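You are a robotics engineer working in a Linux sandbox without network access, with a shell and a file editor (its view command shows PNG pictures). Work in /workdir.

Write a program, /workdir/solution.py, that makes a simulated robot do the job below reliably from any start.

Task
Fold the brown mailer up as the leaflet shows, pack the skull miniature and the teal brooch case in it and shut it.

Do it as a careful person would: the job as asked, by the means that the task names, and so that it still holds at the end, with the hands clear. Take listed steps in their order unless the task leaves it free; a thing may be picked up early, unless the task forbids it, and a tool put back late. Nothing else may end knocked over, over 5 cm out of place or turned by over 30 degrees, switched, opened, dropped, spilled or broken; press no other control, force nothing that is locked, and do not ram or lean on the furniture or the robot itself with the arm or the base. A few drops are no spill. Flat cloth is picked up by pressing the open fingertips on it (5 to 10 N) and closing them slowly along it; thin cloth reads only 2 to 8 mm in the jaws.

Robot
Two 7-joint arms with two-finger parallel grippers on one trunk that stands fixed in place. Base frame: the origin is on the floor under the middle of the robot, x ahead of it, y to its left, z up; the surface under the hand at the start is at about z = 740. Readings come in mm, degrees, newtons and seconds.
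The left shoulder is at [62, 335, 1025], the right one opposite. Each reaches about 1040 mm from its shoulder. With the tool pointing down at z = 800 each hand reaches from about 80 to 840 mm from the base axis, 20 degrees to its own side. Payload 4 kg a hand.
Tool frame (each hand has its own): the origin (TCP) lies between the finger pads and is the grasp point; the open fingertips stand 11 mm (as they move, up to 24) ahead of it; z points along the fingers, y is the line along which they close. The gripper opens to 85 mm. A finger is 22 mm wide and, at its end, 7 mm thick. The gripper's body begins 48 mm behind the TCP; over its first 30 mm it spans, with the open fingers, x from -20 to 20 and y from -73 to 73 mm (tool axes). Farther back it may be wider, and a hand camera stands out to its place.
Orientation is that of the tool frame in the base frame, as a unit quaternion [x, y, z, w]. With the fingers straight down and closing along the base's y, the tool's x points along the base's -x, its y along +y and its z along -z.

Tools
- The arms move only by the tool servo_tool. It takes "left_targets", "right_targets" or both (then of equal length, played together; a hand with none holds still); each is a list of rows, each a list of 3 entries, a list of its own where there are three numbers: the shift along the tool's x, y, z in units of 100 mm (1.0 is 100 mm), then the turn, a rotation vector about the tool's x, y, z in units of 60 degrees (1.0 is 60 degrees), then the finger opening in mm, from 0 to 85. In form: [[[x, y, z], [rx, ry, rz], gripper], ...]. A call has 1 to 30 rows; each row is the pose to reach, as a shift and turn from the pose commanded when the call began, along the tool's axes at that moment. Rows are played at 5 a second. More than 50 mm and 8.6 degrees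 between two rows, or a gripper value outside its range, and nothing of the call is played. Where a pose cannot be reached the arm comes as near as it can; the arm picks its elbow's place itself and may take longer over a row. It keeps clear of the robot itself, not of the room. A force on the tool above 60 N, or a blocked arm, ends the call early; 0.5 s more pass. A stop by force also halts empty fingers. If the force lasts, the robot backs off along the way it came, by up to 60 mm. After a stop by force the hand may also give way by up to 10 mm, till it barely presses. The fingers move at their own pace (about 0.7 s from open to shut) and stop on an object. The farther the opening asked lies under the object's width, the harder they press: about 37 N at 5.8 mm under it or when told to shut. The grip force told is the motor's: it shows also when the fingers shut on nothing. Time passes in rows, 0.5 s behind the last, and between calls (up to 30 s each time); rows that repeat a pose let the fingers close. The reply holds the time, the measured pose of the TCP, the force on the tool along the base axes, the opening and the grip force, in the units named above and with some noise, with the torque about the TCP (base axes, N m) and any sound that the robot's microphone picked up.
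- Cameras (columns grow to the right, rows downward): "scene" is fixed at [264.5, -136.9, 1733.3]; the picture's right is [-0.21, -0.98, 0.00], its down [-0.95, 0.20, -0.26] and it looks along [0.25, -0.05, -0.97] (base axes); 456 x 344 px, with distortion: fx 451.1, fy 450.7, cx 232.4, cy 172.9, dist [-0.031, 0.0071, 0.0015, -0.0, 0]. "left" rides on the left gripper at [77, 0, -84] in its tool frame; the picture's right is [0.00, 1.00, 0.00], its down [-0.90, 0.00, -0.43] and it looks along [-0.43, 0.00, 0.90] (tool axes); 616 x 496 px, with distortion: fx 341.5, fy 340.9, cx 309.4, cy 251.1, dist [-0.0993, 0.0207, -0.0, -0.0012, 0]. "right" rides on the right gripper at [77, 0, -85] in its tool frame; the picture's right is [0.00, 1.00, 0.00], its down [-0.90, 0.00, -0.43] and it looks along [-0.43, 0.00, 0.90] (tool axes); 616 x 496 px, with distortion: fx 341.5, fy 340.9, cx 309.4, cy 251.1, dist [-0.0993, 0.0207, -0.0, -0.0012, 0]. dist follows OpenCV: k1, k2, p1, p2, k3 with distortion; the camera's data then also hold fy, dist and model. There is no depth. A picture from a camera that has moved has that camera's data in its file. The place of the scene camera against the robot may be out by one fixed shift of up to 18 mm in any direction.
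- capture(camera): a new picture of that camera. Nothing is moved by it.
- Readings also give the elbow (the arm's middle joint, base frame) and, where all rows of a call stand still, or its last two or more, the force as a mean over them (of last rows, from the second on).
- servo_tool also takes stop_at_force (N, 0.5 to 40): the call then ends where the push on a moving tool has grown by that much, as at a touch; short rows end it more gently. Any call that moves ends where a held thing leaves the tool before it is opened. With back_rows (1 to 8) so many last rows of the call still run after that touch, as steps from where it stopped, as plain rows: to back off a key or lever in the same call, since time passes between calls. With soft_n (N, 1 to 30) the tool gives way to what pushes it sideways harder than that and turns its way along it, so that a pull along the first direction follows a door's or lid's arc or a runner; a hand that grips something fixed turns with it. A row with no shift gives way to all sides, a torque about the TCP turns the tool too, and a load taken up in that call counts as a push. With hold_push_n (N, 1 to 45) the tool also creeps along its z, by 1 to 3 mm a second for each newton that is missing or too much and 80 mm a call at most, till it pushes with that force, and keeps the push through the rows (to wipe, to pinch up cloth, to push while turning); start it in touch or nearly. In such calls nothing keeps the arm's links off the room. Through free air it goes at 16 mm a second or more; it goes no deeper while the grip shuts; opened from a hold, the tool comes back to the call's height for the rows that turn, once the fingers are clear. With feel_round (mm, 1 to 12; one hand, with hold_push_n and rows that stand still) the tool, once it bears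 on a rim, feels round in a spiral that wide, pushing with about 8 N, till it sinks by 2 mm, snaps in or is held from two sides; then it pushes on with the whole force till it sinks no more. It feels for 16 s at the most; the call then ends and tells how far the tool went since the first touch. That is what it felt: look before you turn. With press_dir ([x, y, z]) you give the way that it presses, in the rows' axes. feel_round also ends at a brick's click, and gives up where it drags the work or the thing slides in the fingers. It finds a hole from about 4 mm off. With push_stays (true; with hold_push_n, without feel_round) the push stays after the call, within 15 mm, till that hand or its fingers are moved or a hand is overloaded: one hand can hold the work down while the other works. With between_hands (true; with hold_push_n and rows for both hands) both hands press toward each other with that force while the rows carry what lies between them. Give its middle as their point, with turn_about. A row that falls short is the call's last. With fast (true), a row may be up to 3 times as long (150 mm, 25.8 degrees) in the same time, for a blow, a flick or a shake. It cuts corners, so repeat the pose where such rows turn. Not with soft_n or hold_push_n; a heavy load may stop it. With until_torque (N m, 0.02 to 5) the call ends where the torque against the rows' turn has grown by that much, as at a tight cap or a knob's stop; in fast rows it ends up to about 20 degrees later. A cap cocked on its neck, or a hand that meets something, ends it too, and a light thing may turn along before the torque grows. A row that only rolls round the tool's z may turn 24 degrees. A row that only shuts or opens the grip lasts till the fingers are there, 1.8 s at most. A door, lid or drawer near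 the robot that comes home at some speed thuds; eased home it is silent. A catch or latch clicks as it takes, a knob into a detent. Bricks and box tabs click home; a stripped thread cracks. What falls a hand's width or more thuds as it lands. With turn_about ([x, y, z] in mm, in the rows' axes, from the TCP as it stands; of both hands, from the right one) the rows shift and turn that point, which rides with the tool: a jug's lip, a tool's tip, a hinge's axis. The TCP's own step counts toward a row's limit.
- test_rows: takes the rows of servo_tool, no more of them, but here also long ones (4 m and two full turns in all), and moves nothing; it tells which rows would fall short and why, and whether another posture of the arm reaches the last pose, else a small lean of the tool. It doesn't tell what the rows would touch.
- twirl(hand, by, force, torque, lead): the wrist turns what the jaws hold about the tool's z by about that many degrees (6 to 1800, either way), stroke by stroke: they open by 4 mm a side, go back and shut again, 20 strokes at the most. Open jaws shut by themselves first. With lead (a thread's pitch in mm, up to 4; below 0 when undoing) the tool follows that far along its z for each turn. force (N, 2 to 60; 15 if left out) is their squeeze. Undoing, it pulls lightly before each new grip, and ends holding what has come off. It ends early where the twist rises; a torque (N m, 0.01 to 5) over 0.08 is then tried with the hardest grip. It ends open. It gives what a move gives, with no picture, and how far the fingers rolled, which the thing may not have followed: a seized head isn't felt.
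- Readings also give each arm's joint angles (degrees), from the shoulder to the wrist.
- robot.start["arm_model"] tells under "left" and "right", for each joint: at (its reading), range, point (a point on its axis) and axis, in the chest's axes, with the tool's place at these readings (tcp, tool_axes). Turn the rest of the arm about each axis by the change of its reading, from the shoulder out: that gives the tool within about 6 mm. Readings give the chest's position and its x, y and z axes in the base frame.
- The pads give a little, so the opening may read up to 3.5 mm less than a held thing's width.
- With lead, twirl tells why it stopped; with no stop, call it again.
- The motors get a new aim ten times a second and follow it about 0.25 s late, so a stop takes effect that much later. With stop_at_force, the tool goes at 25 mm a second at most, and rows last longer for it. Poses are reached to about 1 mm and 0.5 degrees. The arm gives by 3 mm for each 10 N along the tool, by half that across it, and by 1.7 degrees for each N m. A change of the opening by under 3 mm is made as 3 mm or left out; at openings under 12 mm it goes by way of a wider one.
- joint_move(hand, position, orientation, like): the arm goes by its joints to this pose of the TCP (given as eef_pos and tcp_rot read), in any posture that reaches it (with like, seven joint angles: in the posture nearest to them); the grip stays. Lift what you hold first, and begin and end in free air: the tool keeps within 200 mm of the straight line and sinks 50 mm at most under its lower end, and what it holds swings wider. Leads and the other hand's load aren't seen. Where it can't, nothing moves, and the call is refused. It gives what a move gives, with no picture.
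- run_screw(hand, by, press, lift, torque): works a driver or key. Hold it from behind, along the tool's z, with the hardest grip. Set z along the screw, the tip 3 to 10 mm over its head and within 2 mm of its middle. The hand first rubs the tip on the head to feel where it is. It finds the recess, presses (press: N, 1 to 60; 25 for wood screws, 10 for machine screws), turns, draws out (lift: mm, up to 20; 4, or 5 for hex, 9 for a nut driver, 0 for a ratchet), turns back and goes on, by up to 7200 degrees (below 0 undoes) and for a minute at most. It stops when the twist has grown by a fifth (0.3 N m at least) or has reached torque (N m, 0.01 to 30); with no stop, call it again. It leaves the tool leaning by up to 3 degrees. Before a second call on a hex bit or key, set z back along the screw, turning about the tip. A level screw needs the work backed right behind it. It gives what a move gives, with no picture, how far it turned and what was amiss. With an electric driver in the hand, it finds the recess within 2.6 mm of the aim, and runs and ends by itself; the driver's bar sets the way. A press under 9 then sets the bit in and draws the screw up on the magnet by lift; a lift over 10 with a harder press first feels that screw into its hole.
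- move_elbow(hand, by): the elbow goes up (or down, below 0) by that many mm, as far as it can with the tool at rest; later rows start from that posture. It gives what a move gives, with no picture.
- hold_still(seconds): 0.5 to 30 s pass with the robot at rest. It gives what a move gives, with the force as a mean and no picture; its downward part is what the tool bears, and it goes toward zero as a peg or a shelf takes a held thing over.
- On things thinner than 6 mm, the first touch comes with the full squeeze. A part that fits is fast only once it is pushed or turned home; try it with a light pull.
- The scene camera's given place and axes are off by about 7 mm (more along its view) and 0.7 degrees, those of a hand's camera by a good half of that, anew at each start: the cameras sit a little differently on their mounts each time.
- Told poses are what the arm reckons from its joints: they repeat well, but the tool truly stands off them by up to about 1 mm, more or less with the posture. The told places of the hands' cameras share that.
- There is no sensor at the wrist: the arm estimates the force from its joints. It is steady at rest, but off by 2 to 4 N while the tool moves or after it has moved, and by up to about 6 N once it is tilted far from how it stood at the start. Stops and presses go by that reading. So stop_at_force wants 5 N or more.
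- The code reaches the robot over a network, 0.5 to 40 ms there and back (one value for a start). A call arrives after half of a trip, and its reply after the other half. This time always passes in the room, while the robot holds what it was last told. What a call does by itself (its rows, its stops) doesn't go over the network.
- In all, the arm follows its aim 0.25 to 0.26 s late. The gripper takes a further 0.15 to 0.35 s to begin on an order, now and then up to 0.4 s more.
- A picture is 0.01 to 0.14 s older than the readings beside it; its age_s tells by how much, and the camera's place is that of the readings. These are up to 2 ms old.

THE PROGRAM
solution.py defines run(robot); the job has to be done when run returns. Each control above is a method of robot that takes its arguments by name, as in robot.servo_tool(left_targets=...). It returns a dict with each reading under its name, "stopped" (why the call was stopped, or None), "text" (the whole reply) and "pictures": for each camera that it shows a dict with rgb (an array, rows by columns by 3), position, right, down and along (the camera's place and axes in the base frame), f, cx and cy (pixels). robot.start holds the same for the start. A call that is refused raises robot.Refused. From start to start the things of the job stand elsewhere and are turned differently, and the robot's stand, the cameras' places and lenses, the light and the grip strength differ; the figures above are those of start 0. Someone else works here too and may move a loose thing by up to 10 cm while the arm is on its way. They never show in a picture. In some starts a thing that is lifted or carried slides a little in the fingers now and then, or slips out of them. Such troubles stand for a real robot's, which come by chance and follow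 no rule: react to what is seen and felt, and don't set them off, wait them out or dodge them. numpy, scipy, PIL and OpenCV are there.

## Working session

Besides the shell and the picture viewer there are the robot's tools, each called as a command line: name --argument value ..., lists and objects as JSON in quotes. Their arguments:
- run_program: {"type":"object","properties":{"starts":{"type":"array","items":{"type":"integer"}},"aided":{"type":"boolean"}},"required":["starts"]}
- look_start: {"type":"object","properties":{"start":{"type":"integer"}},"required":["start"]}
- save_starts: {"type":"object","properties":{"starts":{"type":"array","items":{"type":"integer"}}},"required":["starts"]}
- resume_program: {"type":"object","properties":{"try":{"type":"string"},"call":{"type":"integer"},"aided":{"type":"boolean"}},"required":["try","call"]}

Start 0 reads:
t: 0.0
left_eef_pos: [457.5, 50.4, 982.3]
left_tcp_rot: [0.001, 1.0, 0.0, 0.0]
left_contact_force: [0.0, 0.0, 0.0]
left_ft_torque: [0.0, 0.0, 0.0]
left_opening: 85.3
left_finger_force: 0.0
left_joint angles: [23.0, 28.4, -19.0, 82.7, 9.4, 70.5, 137.1]
left_elbow: [245.0, 258.1, 1396.0]
right_eef_pos: [541.8, -469.9, 1006.3]
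right_tcp_rot: [0.0, 1.0, 0.0, 0.001]
right_contact_force: [0.0, 0.0, 0.0]
right_ft_torque: [0.0, 0.0, 0.0]
right_opening: 85.3
right_finger_force: 0.0
right_joint angles: [12.6, 33.5, 50.5, 78.2, -25.7, 79.9, -142.4]
right_elbow: [291.9, -286.0, 1373.1]
chest position: [0.1, -0.1, 1024.8]
chest axes: [[1.0, -0.0004, 0.0], [0.0004, 1.0, 0.0], [0.0, 0.0, 1.0]]
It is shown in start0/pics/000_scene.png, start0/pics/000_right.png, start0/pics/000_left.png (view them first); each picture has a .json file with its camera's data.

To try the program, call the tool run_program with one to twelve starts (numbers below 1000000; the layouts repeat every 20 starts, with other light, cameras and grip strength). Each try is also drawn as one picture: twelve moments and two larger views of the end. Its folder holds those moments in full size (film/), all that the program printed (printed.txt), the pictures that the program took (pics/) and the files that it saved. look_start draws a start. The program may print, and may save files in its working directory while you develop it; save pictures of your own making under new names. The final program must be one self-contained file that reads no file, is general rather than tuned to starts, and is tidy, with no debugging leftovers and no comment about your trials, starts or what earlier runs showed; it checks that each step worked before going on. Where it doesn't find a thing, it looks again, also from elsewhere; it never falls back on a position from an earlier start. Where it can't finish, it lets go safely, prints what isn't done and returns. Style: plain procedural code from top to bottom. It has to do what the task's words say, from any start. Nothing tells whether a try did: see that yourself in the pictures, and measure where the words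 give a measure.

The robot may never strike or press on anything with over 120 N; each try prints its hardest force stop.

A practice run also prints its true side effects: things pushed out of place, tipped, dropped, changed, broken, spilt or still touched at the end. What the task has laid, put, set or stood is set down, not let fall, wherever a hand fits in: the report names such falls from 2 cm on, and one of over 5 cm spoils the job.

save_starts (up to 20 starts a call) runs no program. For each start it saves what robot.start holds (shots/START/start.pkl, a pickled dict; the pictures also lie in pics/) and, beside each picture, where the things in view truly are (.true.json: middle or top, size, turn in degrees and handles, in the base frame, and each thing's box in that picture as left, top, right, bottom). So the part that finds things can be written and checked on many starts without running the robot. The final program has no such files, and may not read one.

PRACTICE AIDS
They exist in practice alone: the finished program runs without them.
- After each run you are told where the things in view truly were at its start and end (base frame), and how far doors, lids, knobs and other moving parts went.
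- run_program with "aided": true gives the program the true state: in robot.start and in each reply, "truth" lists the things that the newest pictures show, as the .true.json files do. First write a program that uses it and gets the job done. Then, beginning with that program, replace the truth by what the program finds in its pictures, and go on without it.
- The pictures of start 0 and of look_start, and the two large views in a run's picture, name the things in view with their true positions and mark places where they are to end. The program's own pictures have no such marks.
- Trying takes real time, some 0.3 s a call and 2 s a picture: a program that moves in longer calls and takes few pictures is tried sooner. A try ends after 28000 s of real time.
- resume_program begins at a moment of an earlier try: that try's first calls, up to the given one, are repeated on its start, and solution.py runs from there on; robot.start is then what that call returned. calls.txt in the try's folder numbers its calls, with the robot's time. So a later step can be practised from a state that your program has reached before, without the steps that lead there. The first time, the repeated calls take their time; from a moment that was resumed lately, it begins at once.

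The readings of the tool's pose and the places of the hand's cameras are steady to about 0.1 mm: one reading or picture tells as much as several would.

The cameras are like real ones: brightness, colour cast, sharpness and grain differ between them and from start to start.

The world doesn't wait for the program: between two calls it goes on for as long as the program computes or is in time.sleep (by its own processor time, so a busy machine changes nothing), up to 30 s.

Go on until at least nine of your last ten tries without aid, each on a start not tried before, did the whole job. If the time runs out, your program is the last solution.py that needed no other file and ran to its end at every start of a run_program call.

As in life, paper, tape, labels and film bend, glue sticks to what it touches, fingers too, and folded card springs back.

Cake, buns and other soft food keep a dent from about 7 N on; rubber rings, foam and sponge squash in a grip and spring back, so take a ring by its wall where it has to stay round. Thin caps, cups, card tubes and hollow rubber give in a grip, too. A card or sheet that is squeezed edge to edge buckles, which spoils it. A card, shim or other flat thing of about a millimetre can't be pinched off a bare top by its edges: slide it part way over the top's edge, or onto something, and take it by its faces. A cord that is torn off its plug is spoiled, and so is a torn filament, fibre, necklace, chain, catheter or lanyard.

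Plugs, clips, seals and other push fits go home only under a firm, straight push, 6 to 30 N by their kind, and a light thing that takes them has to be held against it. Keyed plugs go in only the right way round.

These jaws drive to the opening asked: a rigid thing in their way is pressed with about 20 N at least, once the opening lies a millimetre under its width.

```bash
cd /workdir; ls -laR . | head -50; cat start0/pics/*.json; nproc; free -g; python3 -V
```

```text
.:
total 16
drwxr-xr-x  4 agent agent 4096 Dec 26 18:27 .
drwxr-xr-x 22 root  root  4096 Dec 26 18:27 ..
drwxr-xr-x  2 agent agent 4096 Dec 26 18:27 pics
drwxr-xr-x  3 agent agent 4096 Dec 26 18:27 start0

./pics:
total 8
drwxr-xr-x 2 agent agent 4096 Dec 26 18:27 .
drwxr-xr-x 4 agent agent 4096 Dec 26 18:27 ..

./start0:
total 12
drwxr-xr-x 3 agent agent 4096 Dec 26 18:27 .
drwxr-xr-x 4 agent agent 4096 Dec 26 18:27 ..
drwxr-xr-x 2 agent agent 4096 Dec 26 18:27 pics

./start0/pics:
total 996
drwxr-xr-x 2 agent agent   4096 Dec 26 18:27 .
drwxr-xr-x 3 agent agent   4096 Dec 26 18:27 ..
-rw-r--r-- 1 agent agent    270 Jan  1  1970 000_left.json
-rw-r--r-- 1 agent agent 352692 Jan  1  1970 000_left.png
-rw-r--r-- 1 agent agent    271 Jan  1  1970 000_right.json
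-rw-r--r-- 1 agent agent 393997 Jan  1  1970 000_right.png
-rw-r--r-- 1 agent agent    273 Jan  1  1970 000_scene.json
-rw-r--r-- 1 agent agent 244295 Jan  1  1970 000_scene.png
{"position": [379.9, 51.3, 1067.0], "right": [0.0016, 1.0, 0.0006], "down": [0.9028, -0.0016, 0.4301], "along": [0.4301, -0.0002, -0.9028], "f": 341.5, "cx": 309.4, "cy": 251.1, "fy": 340.9, "dist": [-0.0993, 0.0207, -0.0, -0.0012, 0], "model": "radial", "age_s": 0.111}{"position": [465.2, -469.8, 1090.7], "right": [-0.0011, 1.0, 0.0009], "down": [0.9016, 0.0006, 0.4325], "along": [0.4325, 0.0014, -0.9016], "f": 341.5, "cx": 309.4, "cy": 251.1, "fy": 340.9, "dist": [-0.0993, 0.0207, -0.0, -0.0012, 0], "model": "radial", "age_s": 0.115}{"position": [264.5, -136.9, 1733.3], "right": [-0.2082, -0.9781, 0.0], "down": [-0.9457, 0.2013, -0.2552], "along": [0.2496, -0.0531, -0.9669], "f": 451.1, "cx": 232.4, "cy": 172.9, "fy": 450.7, "dist": [-0.031, 0.0071, 0.0015, -0.0, 0], "model": "radial", "age_s": 0.099}2
               total        used        free      shared  buff/cache   available
Mem:               3           0           3           0           0           3
Swap:              0           0           0
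Python 3.13.15
```

View /workdir/start0/pics/000_scene.png

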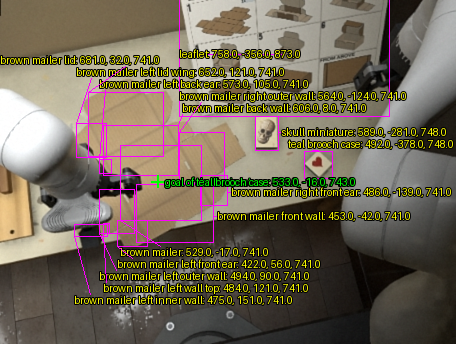

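View /workdir/start0/pics/000_left.png

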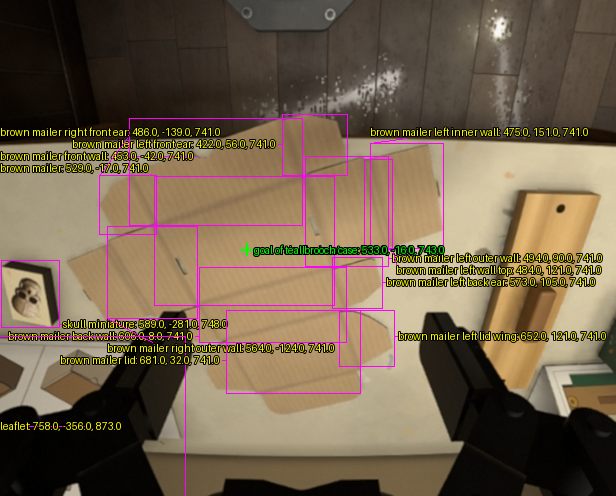

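View /workdir/start0/pics/000_right.png

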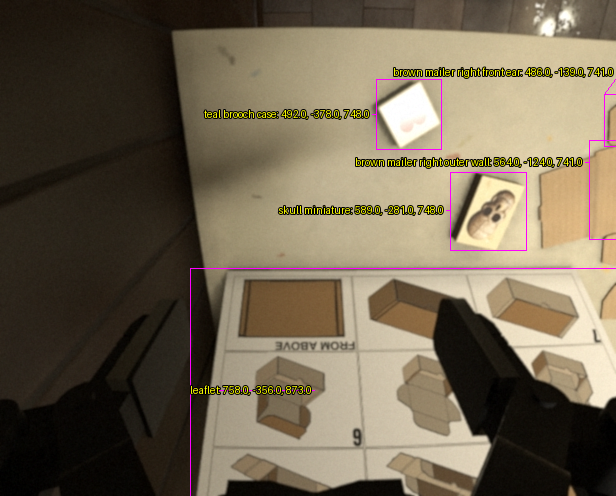

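save_starts --starts '[0,1,2,3,4,5,6,7,8,9,10,11,12,13,14,15,16,17,18,19]'

```text
shots/0: start.pkl, pics/000_scene.true.json, pics/000_right.true.json, pics/000_left.true.json
shots/1: start.pkl, pics/000_scene.true.json, pics/000_right.true.json, pics/000_left.true.json
shots/2: start.pkl, pics/000_scene.true.json, pics/000_right.true.json, pics/000_left.true.json
shots/3: start.pkl, pics/000_scene.true.json, pics/000_right.true.json, pics/000_left.true.json
shots/4: start.pkl, pics/000_scene.true.json, pics/000_right.true.json, pics/000_left.true.json
shots/5: start.pkl, pics/000_scene.true.json, pics/000_right.true.json, pics/000_left.true.json
shots/6: start.pkl, pics/000_scene.true.json, pics/000_right.true.json, pics/000_left.true.json
shots/7: start.pkl, pics/000_scene.true.json, pics/000_right.true.json, pics/000_left.true.json
shots/8: start.pkl, pics/000_scene.true.json, pics/000_right.true.json, pics/000_left.true.json
shots/9: start.pkl, pics/000_scene.true.json, pics/000_right.true.json, pics/000_left.true.json
shots/10: start.pkl, pics/000_scene.true.json, pics/000_right.true.json, pics/000_left.true.json
shots/11: start.pkl, pics/000_scene.true.json, pics/000_right.true.json, pics/000_left.true.json
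shots/12: start.pkl, pics/000_scene.true.json, pics/000_right.true.json, pics/000_left.true.json
shots/13: start.pkl, pics/000_scene.true.json, pics/000_right.true.json, pics/000_left.true.json
shots/14: start.pkl, pics/000_scene.true.json, pics/000_right.true.json, pics/000_left.true.json
shots/15: start.pkl, pics/000_scene.true.json, pics/000_right.true.json, pics/000_left.true.json
shots/16: start.pkl, pics/000_scene.true.json, pics/000_right.true.json, pics/000_left.true.json
shots/17: start.pkl, pics/000_scene.true.json, pics/000_right.true.json, pics/000_left.true.json
shots/18: start.pkl, pics/000_scene.true.json, pics/000_right.true.json, pics/000_left.true.json
shots/19: start.pkl, pics/000_scene.true.json, pics/000_right.true.json, pics/000_left.true.json
```

```bash
cd /workdir; ls shots/0 shots/0/pics; cat shots/0/pics/000_scene.true.json; echo; python3 -c "
import pickle
d=pickle.load(open('shots/0/start.pkl','rb'))
for k,v in d.items():
    if k=='pictures':
        for c,p in v.items(): print(c,{a:(b if a!='rgb' else b.shape) for a,b in p.items()})
    else: print(k,v)
"
```

```text
shots/0:
pics
start.pkl

shots/0/pics:
000_left.json
000_left.png
000_left.true.json
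000_right.json
000_right.png
000_right.true.json
000_scene.json
000_scene.png
000_scene.true.json
{"time_s": 0.0, "things": [{"name": "brown mailer", "centre": [529.0, -17.0, 741.0], "size": [166.0, 103.0, 3.0], "yaw": -72.0, "tilt": 0, "foot_top_z": [740.0, 743.0], "box": [120, 145, 201, 220]}, {"name": "skull miniature", "centre": [589.0, -281.0, 748.0], "size": [50.0, 75.0, 17.0], "yaw": -102.0, "tilt": 0, "foot_top_z": [740.0, 757.0], "box": [255, 116, 278, 150]}, {"name": "brown mailer inside", "top": [533.0, -16.0, 743.0], "size": [122.0, 76.0], "yaw": -72.0}, {"name": "teal brooch case", "centre": [492.0, -378.0, 748.0], "size": [45.0, 45.0, 17.0], "yaw": -57.0, "tilt": 0, "foot_top_z": [740.0, 757.0], "box": [304, 151, 332, 178]}, {"name": "brown mailer left front ear", "centre": [422.0, 56.0, 741.0], "handles": [[421.0, 73.0, 741.0]], "moves": "turns", "axis": [0.95, 0.31, 0.0], "pivot": [427.0, 34.0, 741.0], "now": -0.0, "shut_open": [90.0, 0.0], "box": [117, 220, 147, 246]}, {"name": "brown mailer left outer wall", "centre": [494.0, 90.0, 741.0], "moves": "turns", "axis": [0.95, 0.31, 0.0], "pivot": [503.0, 62.0, 741.0], "now": -0.0, "shut_open": [90.0, 0.0], "box": [99, 189, 134, 233]}, {"name": "brown mailer left wall top", "centre": [484.0, 121.0, 741.0], "moves": "turns", "axis": [0.95, 0.31, 0.0], "pivot": [486.0, 118.0, 741.0], "now": -0.0, "shut_open": [90.0, 0.0], "box": [103, 223, 109, 233]}, {"name": "brown mailer front wall", "centre": [453.0, -42.0, 741.0], "moves": "turns", "axis": [-0.31, 0.95, 0.0], "pivot": [480.0, -33.0, 741.0], "now": 0.0, "shut_open": [90.0, 0.0], "box": [136, 184, 213, 242]}, {"name": "brown mailer left inner wall", "centre": [475.0, 151.0, 741.0], "handles": [[468.0, 171.0, 741.0]], "moves": "turns", "axis": [0.95, 0.31, 0.0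], "pivot": [483.0, 124.0, 741.0], "now": -0.0, "shut_open": [90.0, 0.0], "box": [74, 224, 107, 236]}, {"name": "brown mailer left back ear", "centre": [573.0, 105.0, 741.0], "handles": [[564.0, 120.0, 741.0]], "moves": "turns", "axis": [0.95, 0.31, 0.0], "pivot": [582.0, 84.0, 741.0], "now": 0.0, "shut_open": [90.0, 0.0], "box": [99, 159, 111, 173]}, {"name": "brown mailer back wall", "centre": [606.0, 8.0, 741.0], "moves": "turns", "axis": [0.31, -0.95, 0.0], "pivot": [578.0, -1.0, 741.0], "now": -0.0, "shut_open": [90.0, 0.0], "box": [103, 125, 178, 175]}, {"name": "leaflet", "centre": [758.0, -356.0, 873.0], "size": [420.0, 193.0, 265.0], "yaw": -90.0, "tilt": 0, "foot_top_z": [740.0, 1005.0], "box": [179, -5, 389, 116]}, {"name": "brown mailer right front ear", "centre": [486.0, -139.0, 741.0], "handles": [[494.0, -154.0, 741.0]], "moves": "turns", "axis": [-0.95, -0.31, 0.0], "pivot": [477.0, -118.0, 741.0], "now": -0.0, "shut_open": [90.0, 0.0], "box": [200, 175, 227, 205]}, {"name": "brown mailer right outer wall", "centre": [564.0, -124.0, 741.0], "moves": "turns", "axis": [-0.95, -0.31, 0.0], "pivot": [555.0, -96.0, 741.0], "now": -0.0, "shut_open": [90.0, 0.0], "box": [179, 132, 224, 183]}, {"name": "brown mailer left lid wing", "centre": [652.0, 121.0, 741.0], "handles": [[656.0, 143.0, 741.0]], "moves": "turns", "axis": [0.95, 0.31, 0.0], "pivot": [657.0, 100.0, 741.0], "now": 0.0, "shut_open": [90.0, 0.0], "box": [76, 123, 106, 157]}, {"name": "brown mailer lid", "centre": [681.0, 32.0, 741.0], "moves": "turns", "axis": [0.31, -0.95, 0.0], "pivot": [633.0, 17.0, 741.0], "now": -0.0, "shut_open": [90.0, 0.0], "box": [88, 92, 163, 156]}]}
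stopped None
text t: 0.0
left_eef_pos: [457.5, 50.4, 982.3]
left_tcp_rot: [0.001, 1.0, 0.0, 0.0]
left_contact_force: [0.0, 0.0, 0.0]
left_ft_torque: [0.0, 0.0, 0.0]
left_opening: 85.3
left_finger_force: 0.0
left_joint angles: [23.0, 28.4, -19.0, 82.7, 9.4, 70.5, 137.1]
left_elbow: [245.0, 258.1, 1396.0]
right_eef_pos: [541.8, -469.9, 1006.3]
right_tcp_rot: [0.0, 1.0, 0.0, 0.001]
right_contact_force: [0.0, 0.0, 0.0]
right_ft_torque: [0.0, 0.0, 0.0]
right_opening: 85.3
right_finger_force: 0.0
right_joint angles: [12.6, 33.5, 50.5, 78.2, -25.7, 79.9, -142.4]
right_elbow: [291.9, -286.0, 1373.1]
chest position: [0.1, -0.1, 1024.8]
chest axes: [[1.0, -0.0004, 0.0], [0.0004, 1.0, 0.0], [0.0, 0.0, 1.0]]
t 0.0
left_eef_pos [457.5, 50.4, 982.3]
left_tcp_rot [0.001, 1.0, 0.0, 0.0]
left_contact_force [0.0, 0.0, 0.0]
left_ft_torque [0.0, 0.0, 0.0]
left_opening 85.3
left_finger_force 0.0
left_joint angles [23.0, 28.4, -19.0, 82.7, 9.4, 70.5, 137.1]
left_elbow [245.0, 258.1, 1396.0]
right_eef_pos [541.8, -469.9, 1006.3]
right_tcp_rot [0.0, 1.0, 0.0, 0.001]
right_contact_force [0.0, 0.0, 0.0]
right_ft_torque [0.0, 0.0, 0.0]
right_opening 85.3
right_finger_force 0.0
right_joint angles [12.6, 33.5, 50.5, 78.2, -25.7, 79.9, -142.4]
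right_elbow [291.9, -286.0, 1373.1]
chest position [0.1, -0.1, 1024.8]
chest axes [[1.0, -0.0004, 0.0], [0.0004, 1.0, 0.0], [0.0, 0.0, 1.0]]
scene {'position': array([ 264.5, -136.9, 1733.3]), 'right': array([-0.2082, -0.9781,  0.    ]), 'down': array([-0.9457,  0.2013, -0.2552]), 'along': array([ 0.2496, -0.0531, -0.9669]), 'f': 451.1, 'cx': 232.4, 'cy': 172.9, 'fy': 450.7, 'dist': array([-0.031 ,  0.0071,  0.0015, -0.    ,  0.    ]), 'model': 'radial', 'age_s': 0.099, 'rgb': (344, 456, 3)}
right {'position': array([ 465.2, -469.8, 1090.7]), 'right': array([-1.1e-03,  1.0e+00,  9.0e-04]), 'down': array([9.016e-01, 6.000e-04, 4.325e-01]), 'along': array([ 0.4325,  0.0014, -0.9016]), 'f': 341.5, 'cx': 309.4, 'cy': 251.1, 'fy': 340.9, 'dist': array([-0.0993,  0.0207, -0.    , -0.0012,  0.    ]), 'model': 'radial', 'age_s': 0.115, 'rgb': (496, 616, 3)}
left {'position': array([ 379.9,   51.3, 1067. ]), 'right': array([1.6e-03, 1.0e+00, 6.0e-04]), 'down': array([ 0.9028, -0.0016,  0.4301]), 'along': array([ 4.301e-01, -2.000e-04, -9.028e-01]), 'f': 341.5, 'cx': 309.4, 'cy': 251.1, 'fy': 340.9, 'dist': array([-0.0993,  0.0207, -0.    , -0.0012,  0.    ]), 'model': 'radial', 'age_s': 0.111, 'rgb': (496, 616, 3)}
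arm_model {'left': {'at': [22.97, 28.42, -18.96, 82.65, 9.43, 70.48, 137.13], 'range': [[-175.0, 175.0], [-126.0, 126.0], [-175.0, 175.0], [2.0, 145.0], [-175.0, 175.0], [-117.0, 117.0], [-175.0, 175.0]], 'point': [[60.0, 330.0, -128.4], [62.1, 334.9, 0.0], [156.8, 301.7, 185.0], [244.9, 257.8, 371.0], [384.7, 119.1, 302.4], [457.6, 50.9, 267.1], [457.5, 50.7, 99.6]], 'axis': [[0.0, 0.0, -1.0], [0.3903, 0.9207, 0.0], [0.4382, -0.1858, 0.8795], [0.6322, 0.7592, -0.1546], [0.6898, -0.6424, -0.3339], [0.6815, 0.7318, -0.0001], [0.0001, -0.0002, -1.0]], 'slides': [False, False, False, False, False, False, False], 'tcp': [457.5, 50.7, -42.4], 'tool_axes': [[-1.0, 0.0015, -0.0001], [0.0015, 1.0, -0.0002], [0.0001, -0.0002, -1.0]]}, 'right': {'at': [12.57, 33.51, 50.51, 78.2, -25.72, 79.93, -142.4], 'range': [[-175.0, 175.0], [-126.0, 126.0], [-175.0, 175.0], [2.0, 145.0], [-175.0, 175.0], [-117.0, 117.0], [-175.0, 175.0]], 'point': [[60.0, -330.0, -128.4], [61.2, -335.2, 0.0], [175.9, -316.2, 175.4], [292.4, -286.1, 348.1], [458.3, -406.3, 309.3], [541.2, -469.7, 290.9], [541.7, -469.5, 123.5]], 'axis': [[0.0, 0.0, 1.0], [-0.2176, 0.976, 0.0], [-0.5389, -0.1201, -0.8338], [0.4897, 0.7607, -0.4261], [-0.7811, 0.5999, 0.1732], [0.6093, 0.7929, 0.0014], [-0.0023, -0.0001, 1.0]], 'slides': [False, False, False, False, False, False, False], 'tcp': [542.0, -469.5, -18.6], 'tool_axes': [[-1.0, -0.0011, -0.0023], [-0.0011, 1.0, 0.0], [0.0023, 0.0001, -1.0]]}}
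```

```bash
cd /workdir; mkdir -p dev view; cat > dev/mont.py <<'E'
import pickle,sys,numpy as np,cv2
def load(s): return pickle.load(open(f'/workdir/shots/{s}/start.pkl','rb'))
if __name__=='__main__':
    for k in range(0,20,6):
        ims=[]
        for s in range(k,min(k+6,20)):
            im=load(s)['pictures']['scene']['rgb'][:,:,::-1].copy()
            im=cv2.resize(im,None,fx=1.4,fy=1.4,interpolation=cv2.INTER_CUBIC)
            cv2.putText(im,str(s),(5,25),0,0.9,(0,255,255),2); ims.append(im)
        while len(ims)<6: ims.append(ims[0]*0)
        cv2.imwrite(f'/workdir/view/scene_{k}.png',np.vstack([np.hstack(ims[:3]),np.hstack(ims[3:])]))
E
python3 dev/mont.py
python3 - <<'E'
import json,glob,pickle
for s in range(20):
    T={}
    for f in glob.glob(f'/workdir/shots/{s}/pics/*.true.json'):
        for t in json.load(open(f))['things']: T[t['name']]=t
    d=pickle.load(open(f'/workdir/shots/{s}/start.pkl','rb'))
    print(s,d['left_eef_pos'],d['right_eef_pos'],d['pictures']['scene']['position'], d['chest position'])
    for n,t in T.items():
        if 'moves' not in t: print('    ',n,t.get('centre',t.get('top')),t['size'],t['yaw'])
E
```

```text
0 [457.5, 50.4, 982.3] [541.8, -469.9, 1006.3] [ 264.5 -136.9 1733.3] [0.1, -0.1, 1024.8]
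     brown mailer [529.0, -17.0, 741.0] [166.0, 103.0, 3.0] -72.0
     skull miniature [589.0, -281.0, 748.0] [50.0, 75.0, 17.0] -102.0
     brown mailer inside [533.0, -16.0, 743.0] [122.0, 76.0] -72.0
     teal brooch case [492.0, -378.0, 748.0] [45.0, 45.0, 17.0] -57.0
     leaflet [758.0, -356.0, 873.0] [420.0, 193.0, 265.0] -90.0
1 [541.0, 51.8, 1077.9] [510.8, -414.3, 1064.6] [-694.4 1155.6 1903. ] [-0.1, -0.1, 1024.8]
     brown mailer [624.0, -6.0, 741.0] [166.0, 103.0, 3.0] -90.0
     skull miniature [575.0, -276.0, 748.0] [50.0, 75.0, 17.0] 144.0
     brown mailer inside [628.0, -6.0, 743.0] [122.0, 76.0] -90.0
     teal brooch case [537.0, -388.0, 748.0] [45.0, 45.0, 17.0] -15.0
     leaflet [788.0, -354.0, 873.0] [420.0, 193.0, 265.0] -88.0
2 [512.8, 179.2, 1033.8] [476.6, -260.7, 1043.7] [  40.9  658.2 1082.9] [-0.2, 0.1, 1024.9]
     brown mailer [530.0, 126.0, 741.0] [166.0, 103.0, 3.0] -93.0
     skull miniature [478.0, -167.0, 748.0] [50.0, 75.0, 17.0] -86.0
     brown mailer inside [534.0, 126.0, 743.0] [122.0, 76.0] -93.0
     teal brooch case [535.0, -252.0, 748.0] [45.0, 45.0, 17.0] -50.0
3 [526.8, 133.6, 1014.1] [479.1, -257.1, 1072.5] [  17.   -25.2 1464.5] [-0.0, -0.0, 1024.9]
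     brown mailer [565.0, 19.0, 741.0] [166.0, 103.0, 3.0] -81.0
     skull miniature [563.0, -308.0, 748.0] [50.0, 75.0, 17.0] -136.0
     brown mailer inside [569.0, 20.0, 743.0] [122.0, 76.0] -81.0
     teal brooch case [471.0, -172.0, 748.0] [45.0, 45.0, 17.0] 39.0
     press platen [598.0, 305.0, 761.0] [268.0, 82.0, 42.0] 0.0
4 [532.9, 106.5, 983.4] [557.2, -286.4, 975.3] [ 160.4 -329.6 2025.3] [-0.0, 0.1, 1024.9]
     brown mailer [514.0, 47.0, 741.0] [166.0, 103.0, 3.0] -98.0
     skull miniature [503.0, -239.0, 748.0] [50.0, 75.0, 17.0] 139.0
     brown mailer inside [518.0, 47.0, 743.0] [122.0, 76.0] -98.0
     teal brooch case [616.0, -188.0, 748.0] [45.0, 45.0, 17.0] -43.0
     leaflet [788.0, -297.0, 873.0] [420.0, 193.0, 265.0] -90.0
5 [530.1, 120.7, 996.0] [474.4, -265.8, 1072.8] [ 269.   746.5 1093.6] [0.1, -0.1, 1024.8]
     brown mailer [527.0, 42.0, 741.0] [166.0, 103.0, 3.0] -57.0
     skull miniature [568.0, -224.0, 748.0] [50.0, 75.0, 17.0] -106.0
     brown mailer inside [531.0, 45.0, 743.0] [122.0, 76.0] -57.0
     teal brooch case [479.0, -192.0, 748.0] [45.0, 45.0, 17.0] 63.0
6 [376.1, 12.0, 989.9] [531.3, -453.3, 983.0] [ 243.8  608.3 1128.6] [0.1, -0.1, 1025.0]
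     brown mailer [514.0, -21.0, 741.0] [166.0, 103.0, 3.0] -78.0
     skull miniature [500.0, -289.0, 748.0] [50.0, 75.0, 17.0] 171.0
     brown mailer inside [518.0, -20.0, 743.0] [122.0, 76.0] -78.0
     teal brooch case [468.0, -408.0, 748.0] [45.0, 45.0, 17.0] 24.0
     leaflet [721.0, -416.0, 873.0] [420.0, 193.0, 265.0] -96.0
7 [513.4, 177.5, 1022.2] [494.0, -227.8, 1067.7] [ 307.  -157.2 1679.3] [-0.1, 0.1, 1024.9]
     brown mailer [597.0, 99.0, 741.0] [166.0, 103.0, 3.0] -94.0
     skull miniature [571.0, -261.0, 748.0] [50.0, 75.0, 17.0] 143.0
     brown mailer inside [601.0, 99.0, 743.0] [122.0, 76.0] -94.0
     teal brooch case [553.0, -165.0, 748.0] [45.0, 45.0, 17.0] 123.0
     press platen [598.0, 405.0, 761.0] [268.0, 82.0, 42.0] 0.0
     leaflet [771.0, -253.0, 873.0] [420.0, 193.0, 265.0] -97.0
8 [445.5, 113.7, 1055.1] [448.8, -306.3, 1045.1] [ 154.5 -280.3 2040.4] [-0.1, 0.0, 1024.7]
     brown mailer [519.0, 53.0, 741.0] [166.0, 103.0, 3.0] -72.0
     skull miniature [582.0, -351.0, 748.0] [50.0, 75.0, 17.0] -111.0
     brown mailer inside [523.0, 54.0, 743.0] [122.0, 76.0] -72.0
     teal brooch case [615.0, -234.0, 748.0] [45.0, 45.0, 17.0] -103.0
9 [511.8, 183.3, 978.9] [491.3, -232.4, 1023.5] [ 148.7 -258.3 2061.2] [-0.1, -0.1, 1024.8]
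     brown mailer [534.0, 51.0, 741.0] [166.0, 103.0, 3.0] -64.0
     skull miniature [509.0, -217.0, 748.0] [50.0, 75.0, 17.0] -139.0
     brown mailer inside [538.0, 53.0, 743.0] [122.0, 76.0] -64.0
     teal brooch case [616.0, -231.0, 748.0] [45.0, 45.0, 17.0] 44.0
     press platen [598.0, 405.0, 761.0] [268.0, 82.0, 42.0] 0.0
10 [516.6, 168.1, 987.0] [421.6, -183.1, 1076.1] [ 249.7 -138.9 1822.8] [0.0, -0.2, 1024.7]
     brown mailer [625.0, 102.0, 741.0] [166.0, 103.0, 3.0] -50.0
     skull miniature [593.0, -342.0, 748.0] [50.0, 75.0, 17.0] 26.0
     brown mailer inside [628.0, 105.0, 743.0] [122.0, 76.0] -50.0
     teal brooch case [493.0, -152.0, 748.0] [45.0, 45.0, 17.0] -137.0
     press platen [598.0, 355.0, 761.0] [268.0, 82.0, 42.0] 0.0
11 [496.8, 218.8, 1026.3] [470.2, -272.6, 1074.5] [-872.  1823.1 2249.2] [0.3, -0.0, 1024.6]
     brown mailer [534.0, 82.0, 741.0] [166.0, 103.0, 3.0] -112.0
     skull miniature [486.0, -250.0, 748.0] [50.0, 75.0, 17.0] -107.0
     brown mailer inside [538.0, 81.0, 743.0] [122.0, 76.0] -112.0
     teal brooch case [557.0, -138.0, 748.0] [45.0, 45.0, 17.0] 98.0
     press platen [598.0, 355.0, 761.0] [268.0, 82.0, 42.0] 0.0
12 [503.6, 204.4, 1000.0] [463.5, -284.6, 1037.2] [ 158.4 -325.4 2051.1] [0.1, -0.1, 1024.9]
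     brown mailer [593.0, 97.0, 741.0] [166.0, 103.0, 3.0] 153.0
     skull miniature [555.0, -234.0, 748.0] [50.0, 75.0, 17.0] -17.0
     brown mailer inside [592.0, 93.0, 743.0] [122.0, 76.0] 153.0
     teal brooch case [462.0, -343.0, 748.0] [45.0, 45.0, 17.0] -7.0
     press platen [598.0, 355.0, 761.0] [268.0, 82.0, 42.0] 0.0
13 [455.2, 64.3, 1074.9] [467.4, -277.1, 1057.7] [   7.9  957.1 1243.2] [0.0, 0.0, 1024.8]
     brown mailer [561.0, 29.0, 741.0] [166.0, 103.0, 3.0] -60.0
     skull miniature [514.0, -322.0, 748.0] [50.0, 75.0, 17.0] -105.0
     brown mailer inside [565.0, 31.0, 743.0] [122.0, 76.0] -60.0
     teal brooch case [615.0, -260.0, 748.0] [45.0, 45.0, 17.0] 86.0
     leaflet [802.0, -325.0, 873.0] [420.0, 193.0, 265.0] -90.0
14 [458.2, 37.8, 997.5] [438.4, -321.3, 1069.4] [ 280.7 -240.1 1790.9] [0.0, 0.2, 1024.6]
     brown mailer [579.0, -43.0, 741.0] [166.0, 103.0, 3.0] -56.0
     skull miniature [511.0, -284.0, 748.0] [50.0, 75.0, 17.0] 176.0
     brown mailer inside [583.0, -41.0, 743.0] [122.0, 76.0] -56.0
     teal brooch case [633.0, -298.0, 748.0] [45.0, 45.0, 17.0] 124.0
     press platen [598.0, 255.0, 761.0] [268.0, 82.0, 42.0] 0.0
15 [508.8, 191.9, 1001.6] [516.3, -286.2, 1005.0] [  29.3  -13.4 1473.2] [0.0, 0.1, 1024.8]
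     brown mailer [591.0, 65.0, 741.0] [166.0, 103.0, 3.0] -80.0
     skull miniature [518.0, -284.0, 748.0] [50.0, 75.0, 17.0] -144.0
     brown mailer inside [594.0, 66.0, 743.0] [122.0, 76.0] -80.0
     teal brooch case [501.0, -114.0, 748.0] [45.0, 45.0, 17.0] -95.0
     press platen [598.0, 355.0, 761.0] [268.0, 82.0, 42.0] 0.0
     leaflet [802.0, -325.0, 873.0] [420.0, 193.0, 265.0] -90.0
16 [542.5, 31.8, 1078.4] [479.8, -317.9, 1060.9] [  27.1  -28.8 1474.8] [0.2, 0.0, 1024.9]
     brown mailer [546.0, -17.0, 741.0] [166.0, 103.0, 3.0] -106.0
     skull miniature [556.0, -278.0, 748.0] [50.0, 75.0, 17.0] -129.0
     brown mailer inside [549.0, -18.0, 743.0] [122.0, 76.0] -106.0
     teal brooch case [574.0, -388.0, 748.0] [45.0, 45.0, 17.0] 111.0
17 [446.0, 111.5, 1064.3] [501.8, -207.9, 984.1] [  12.8    5.5 1458.1] [0.1, 0.0, 1025.1]
     brown mailer [524.0, 87.0, 741.0] [166.0, 103.0, 3.0] -83.0
     skull miniature [491.0, -180.0, 748.0] [50.0, 75.0, 17.0] -111.0
     brown mailer inside [528.0, 87.0, 743.0] [122.0, 76.0] -83.0
     teal brooch case [635.0, -248.0, 748.0] [45.0, 45.0, 17.0] -77.0
     leaflet [802.0, -325.0, 873.0] [420.0, 193.0, 265.0] -90.0
18 [451.6, 86.2, 1069.7] [468.1, -275.6, 1011.8] [ 141.1 -198.8 2017.5] [-0.0, -0.1, 1024.9]
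     brown mailer [589.0, 18.0, 741.0] [166.0, 103.0, 3.0] -86.0
     skull miniature [520.0, -220.0, 748.0] [50.0, 75.0, 17.0] -165.0
     brown mailer inside [593.0, 19.0, 743.0] [122.0, 76.0] -86.0
     teal brooch case [613.0, -260.0, 748.0] [45.0, 45.0, 17.0] 87.0
     leaflet [802.0, -325.0, 873.0] [420.0, 193.0, 265.0] -90.0
19 [512.1, 180.2, 1011.0] [458.6, -291.7, 1049.8] [  73.7  342.7 1503.8] [-0.1, 0.1, 1024.8]
     brown mailer [501.0, 57.0, 741.0] [166.0, 103.0, 3.0] -88.0
     skull miniature [529.0, -359.0, 748.0] [50.0, 75.0, 17.0] -44.0
     brown mailer inside [505.0, 57.0, 743.0] [122.0, 76.0] -88.0
     teal brooch case [606.0, -151.0, 748.0] [45.0, 45.0, 17.0] -180.0
     press platen [598.0, 355.0, 761.0] [268.0, 82.0, 42.0] 0.0
```

View /workdir/view/scene_0.png

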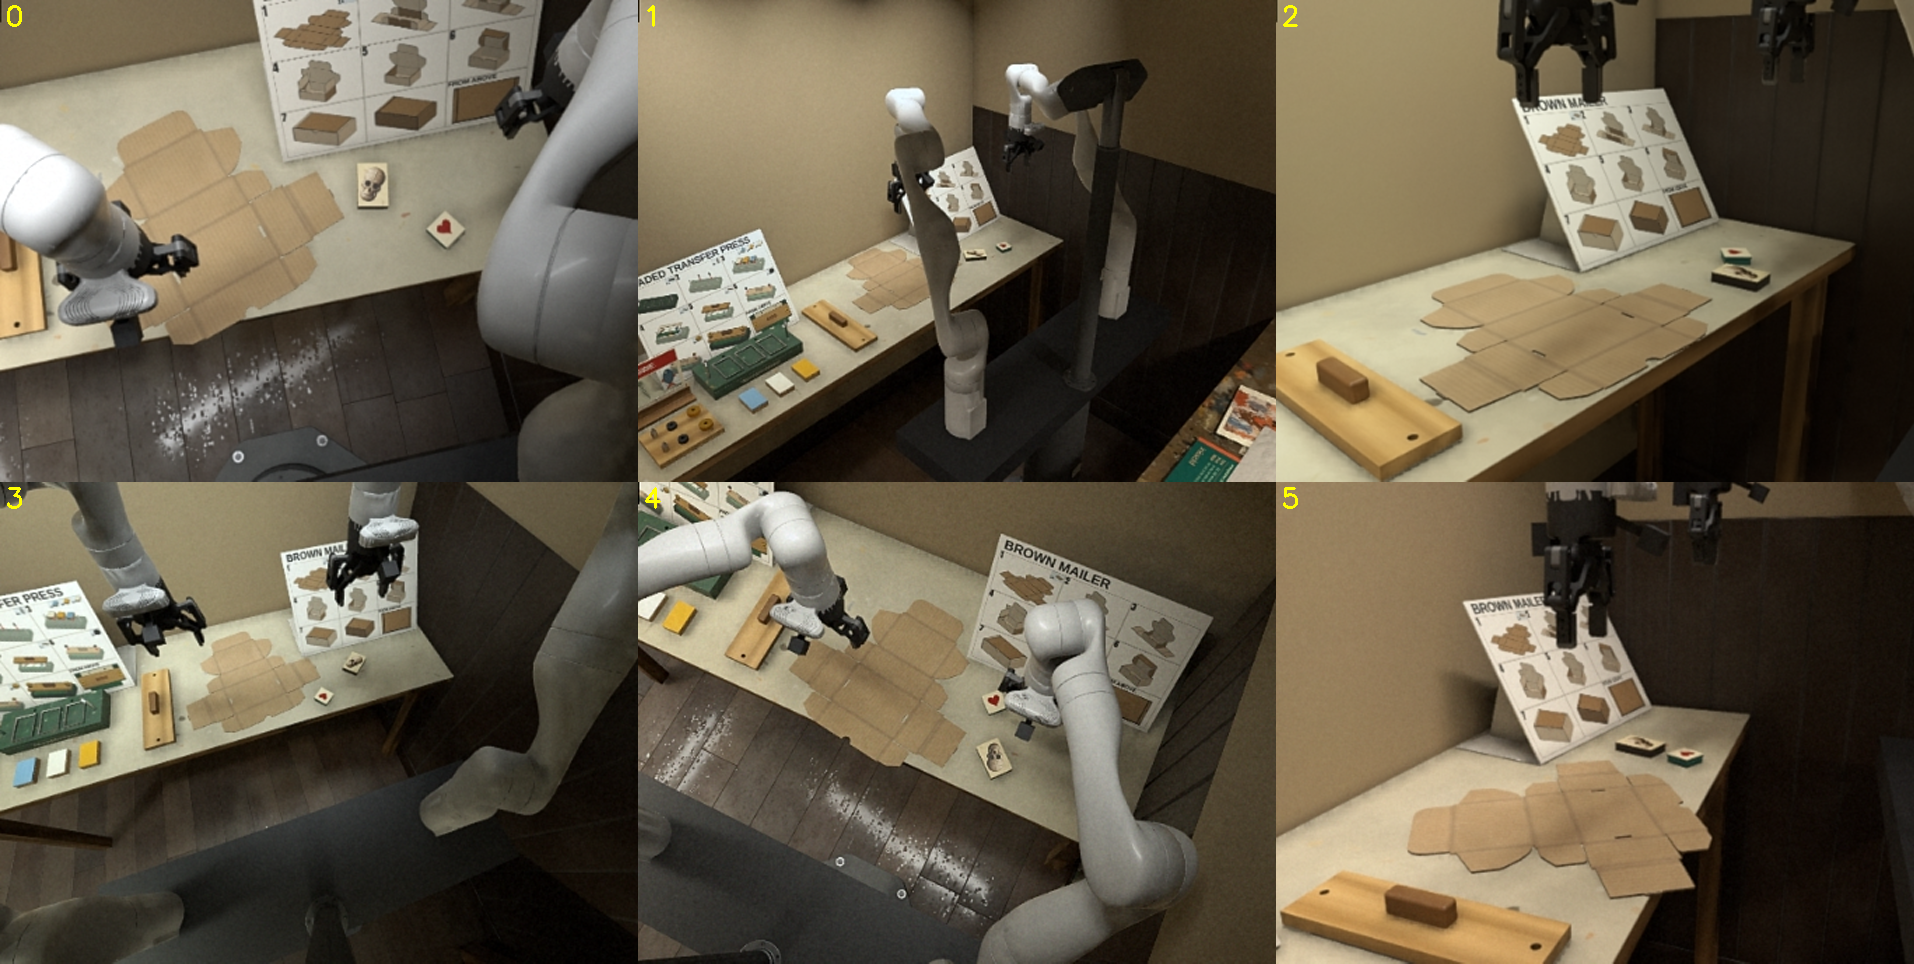

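View /workdir/view/scene_6.png

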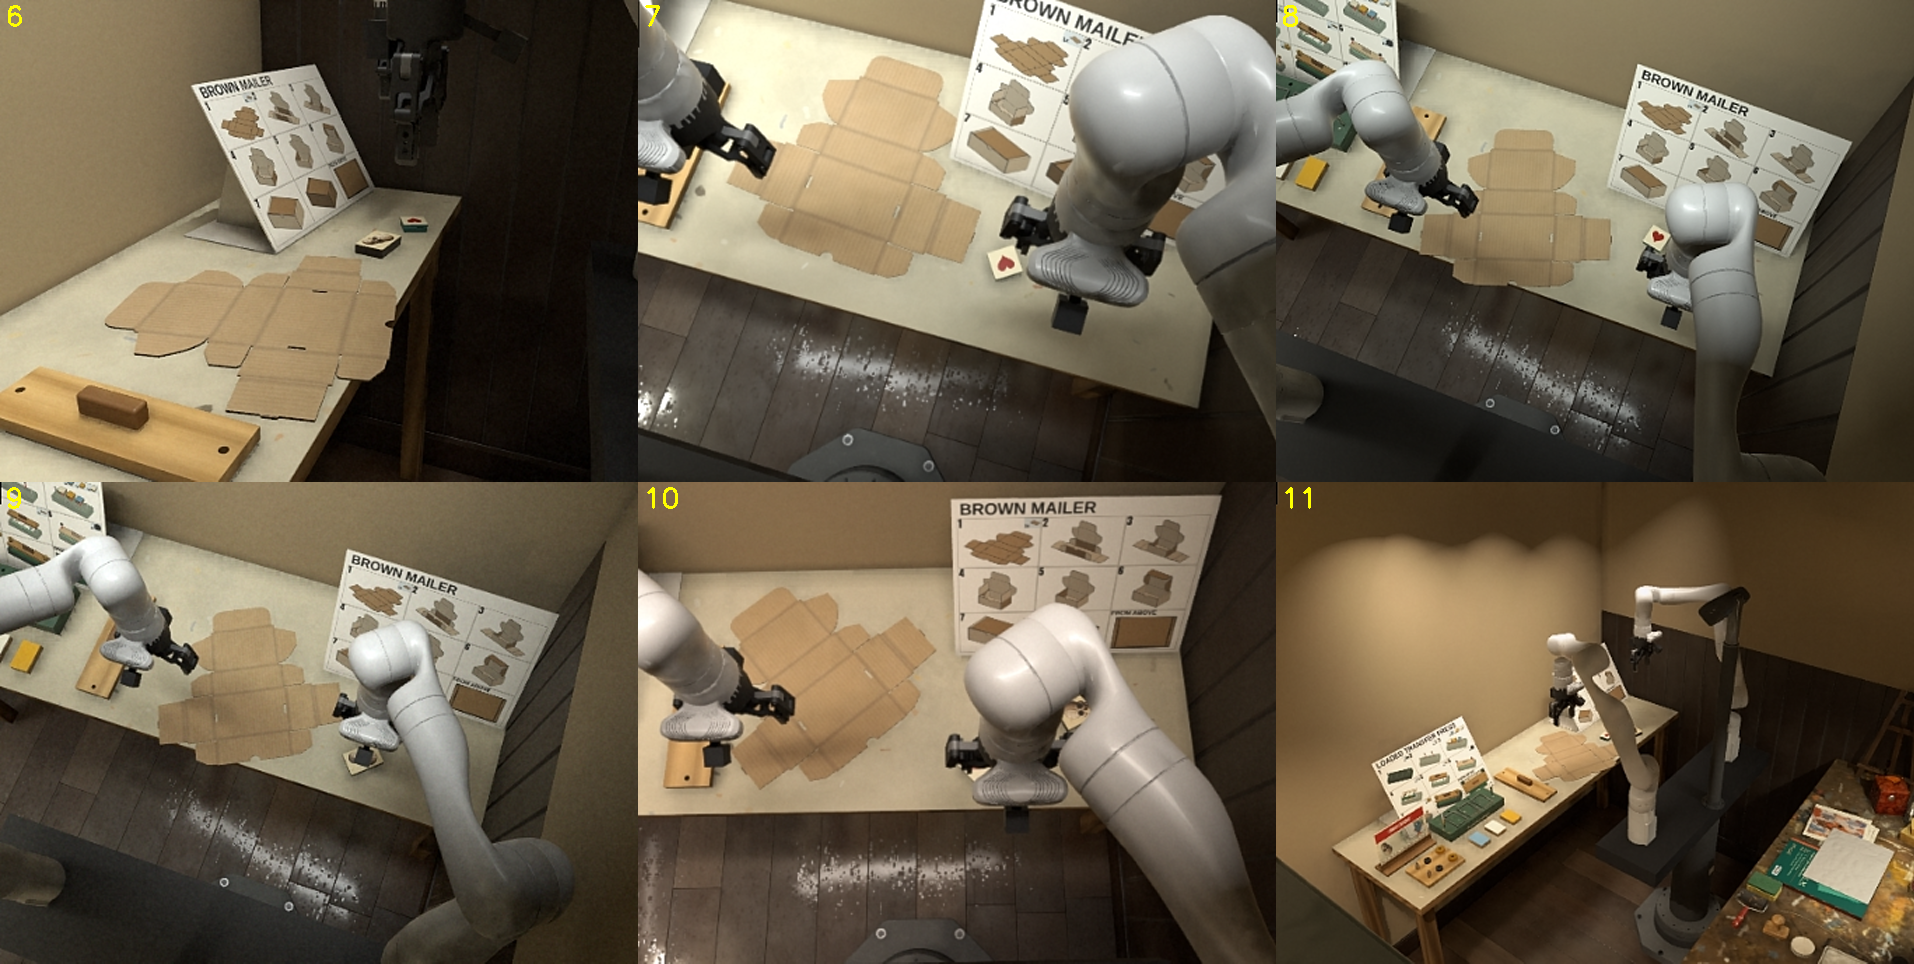

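View /workdir/view/scene_12.png

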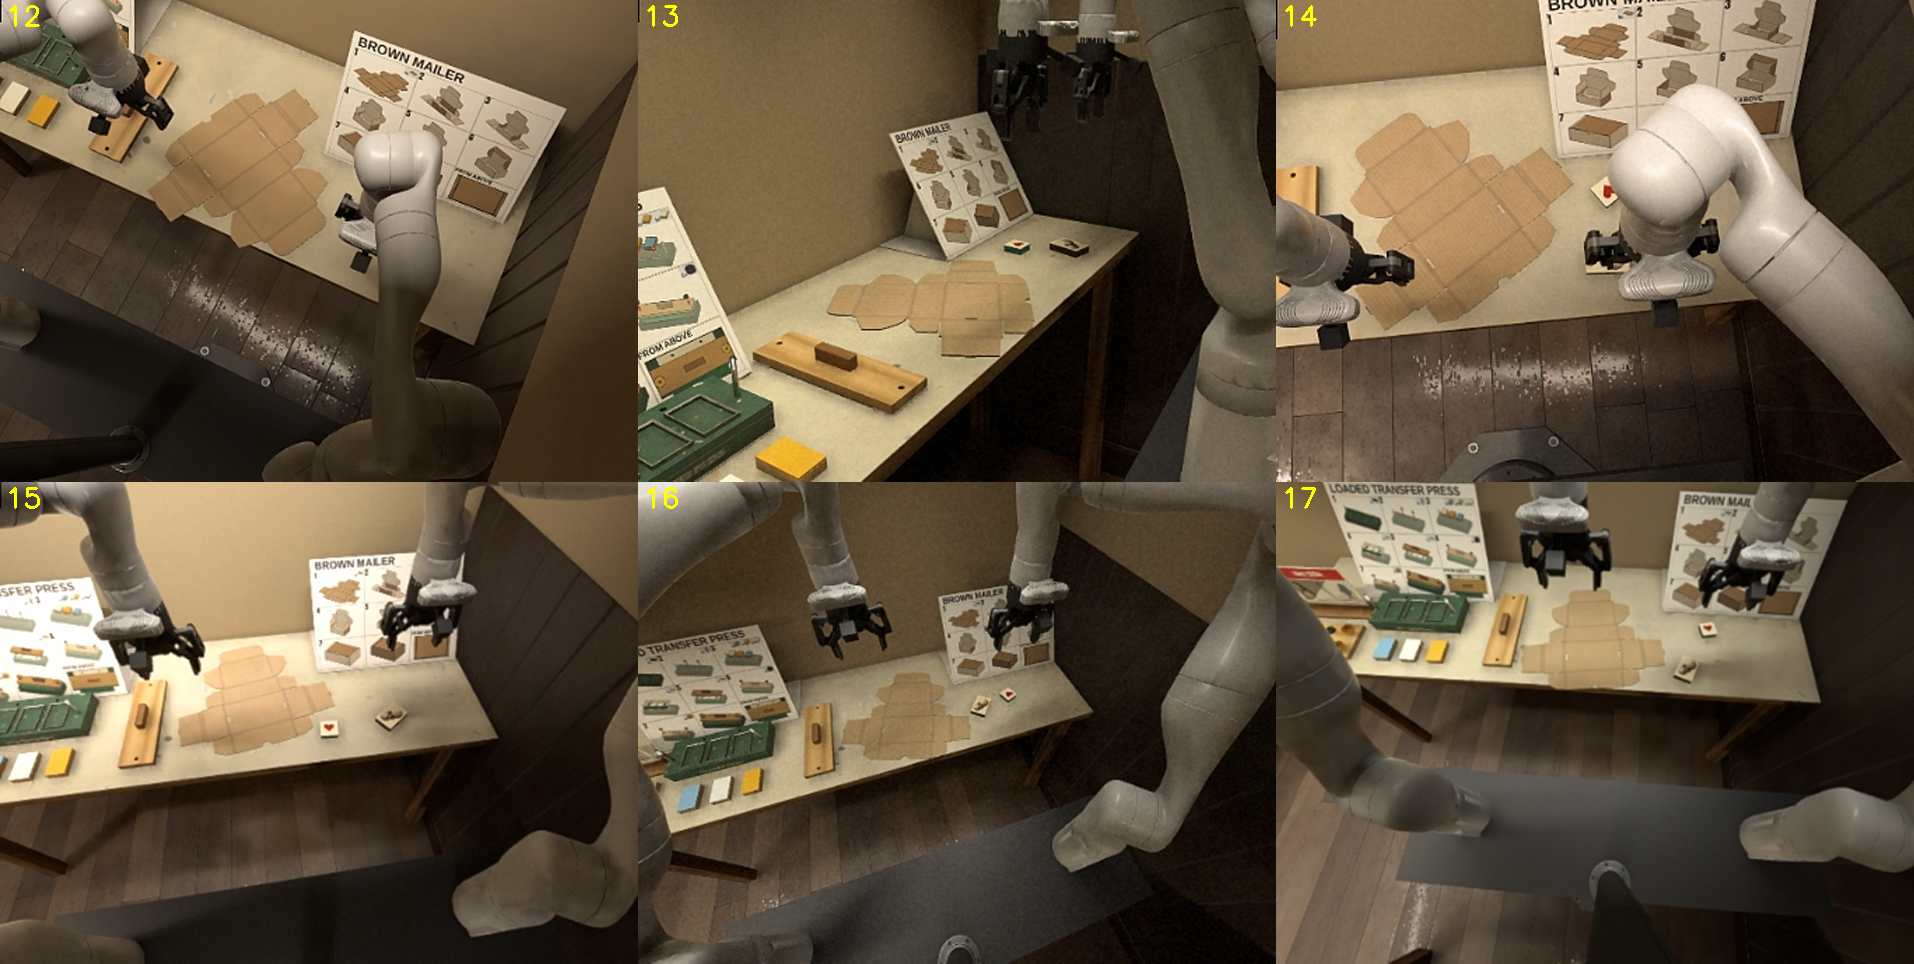

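```bash
cd /workdir; python3 - <<'E'
import json,glob,pickle,numpy as np
acc={}
for s in range(20):
    T={}
    for f in glob.glob(f'/workdir/shots/{s}/pics/*.true.json'):
        for t in json.load(open(f))['things']: T[t['name']]=t
    m=T['brown mailer']; a=np.radians(m['yaw']); c=np.array(m['centre'])
    R=np.array([[np.cos(a),np.sin(a),0],[-np.sin(a),np.cos(a),0],[0,0,1]])
    for n,t in T.items():
        if 'moves' in t:
            acc.setdefault(n,[]).append(np.r_[R@(t['centre']-c),R@(t['pivot']-c),R@t['axis'],R@(t['handles'][0]-c) if 'handles' in t else [0,0,0],t['shut_open']])
np.set_printoptions(precision=1,suppress=True,linewidth=200)
for n,v in sorted(acc.items()): print(n,len(v),np.mean(v,0))
E
```

```text
brown mailer back wall 19 [ 0.  80.7  0.   0.1 51.6  0.   1.   0.   0.   0.   0.   0.  90.   0. ]
brown mailer front wall 20 [ -0.2 -80.1   0.   -0.  -51.5   0.   -1.    0.    0.    0.    0.    0.   90.    0. ]
brown mailer left back ear 18 [-102.3   79.3    0.   -79.7   81.4    0.     0.     1.     0.  -119.3   75.5    0.    90.     0. ]
brown mailer left front ear 20 [-102.6  -79.1    0.   -80.   -81.2    0.     0.     1.     0.  -119.6  -75.1    0.    90.     0. ]
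brown mailer left inner wall 19 [-176.5    0.3    0.  -148.2    0.1    0.     0.     1.     0.  -197.1    0.2    0.    90.     0. ]
brown mailer left lid wing 12 [ -92.9  159.9    0.   -71.9  157.9    0.     0.     1.     0.  -112.8  170.3    0.    90.     0. ]
brown mailer left outer wall 20 [-112.6    0.1    0.   -83.3    0.     0.     0.     1.     0.     0.     0.     0.    90.     0. ]
brown mailer left wall top 19 [-145.1    0.3    0.  -141.3    0.3    0.     0.     1.     0.     0.     0.     0.    90.     0. ]
brown mailer lid 9 [  0.4 159.6   0.    0.2 109.5   0.    1.   -0.    0.    0.    0.    0.   90.    0. ]
brown mailer right back ear 9 [102.6  79.1   0.   80.1  81.2   0.   -0.   -1.    0.  119.5  75.2   0.   90.    0. ]
brown mailer right front ear 16 [102.4 -79.    0.   79.8 -81.3   0.   -0.   -1.    0.  119.2 -75.4   0.   90.    0. ]
brown mailer right inner wall 12 [176.5  -0.1   0.  148.1  -0.    0.    0.   -1.    0.  197.1  -0.2   0.   90.    0. ]
brown mailer right lid wing 2 [ 92.5 160.    0.   71.1 158.2   0.    0.   -1.    0.  112.4 170.4   0.   90.    0. ]
brown mailer right outer wall 17 [112.5  -0.1   0.   83.2  -0.1   0.   -0.   -1.    0.    0.    0.    0.   90.    0. ]
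brown mailer right wall top 9 [144.8  -0.2   0.  141.3  -0.1   0.    0.   -1.    0.    0.    0.    0.   90.    0. ]
brown mailer tuck flap 1 [ -0.4 234.3   0.    0.2 208.9   0.    1.    0.    0.   -0.6 252.2   0.   90.    0. ]
```

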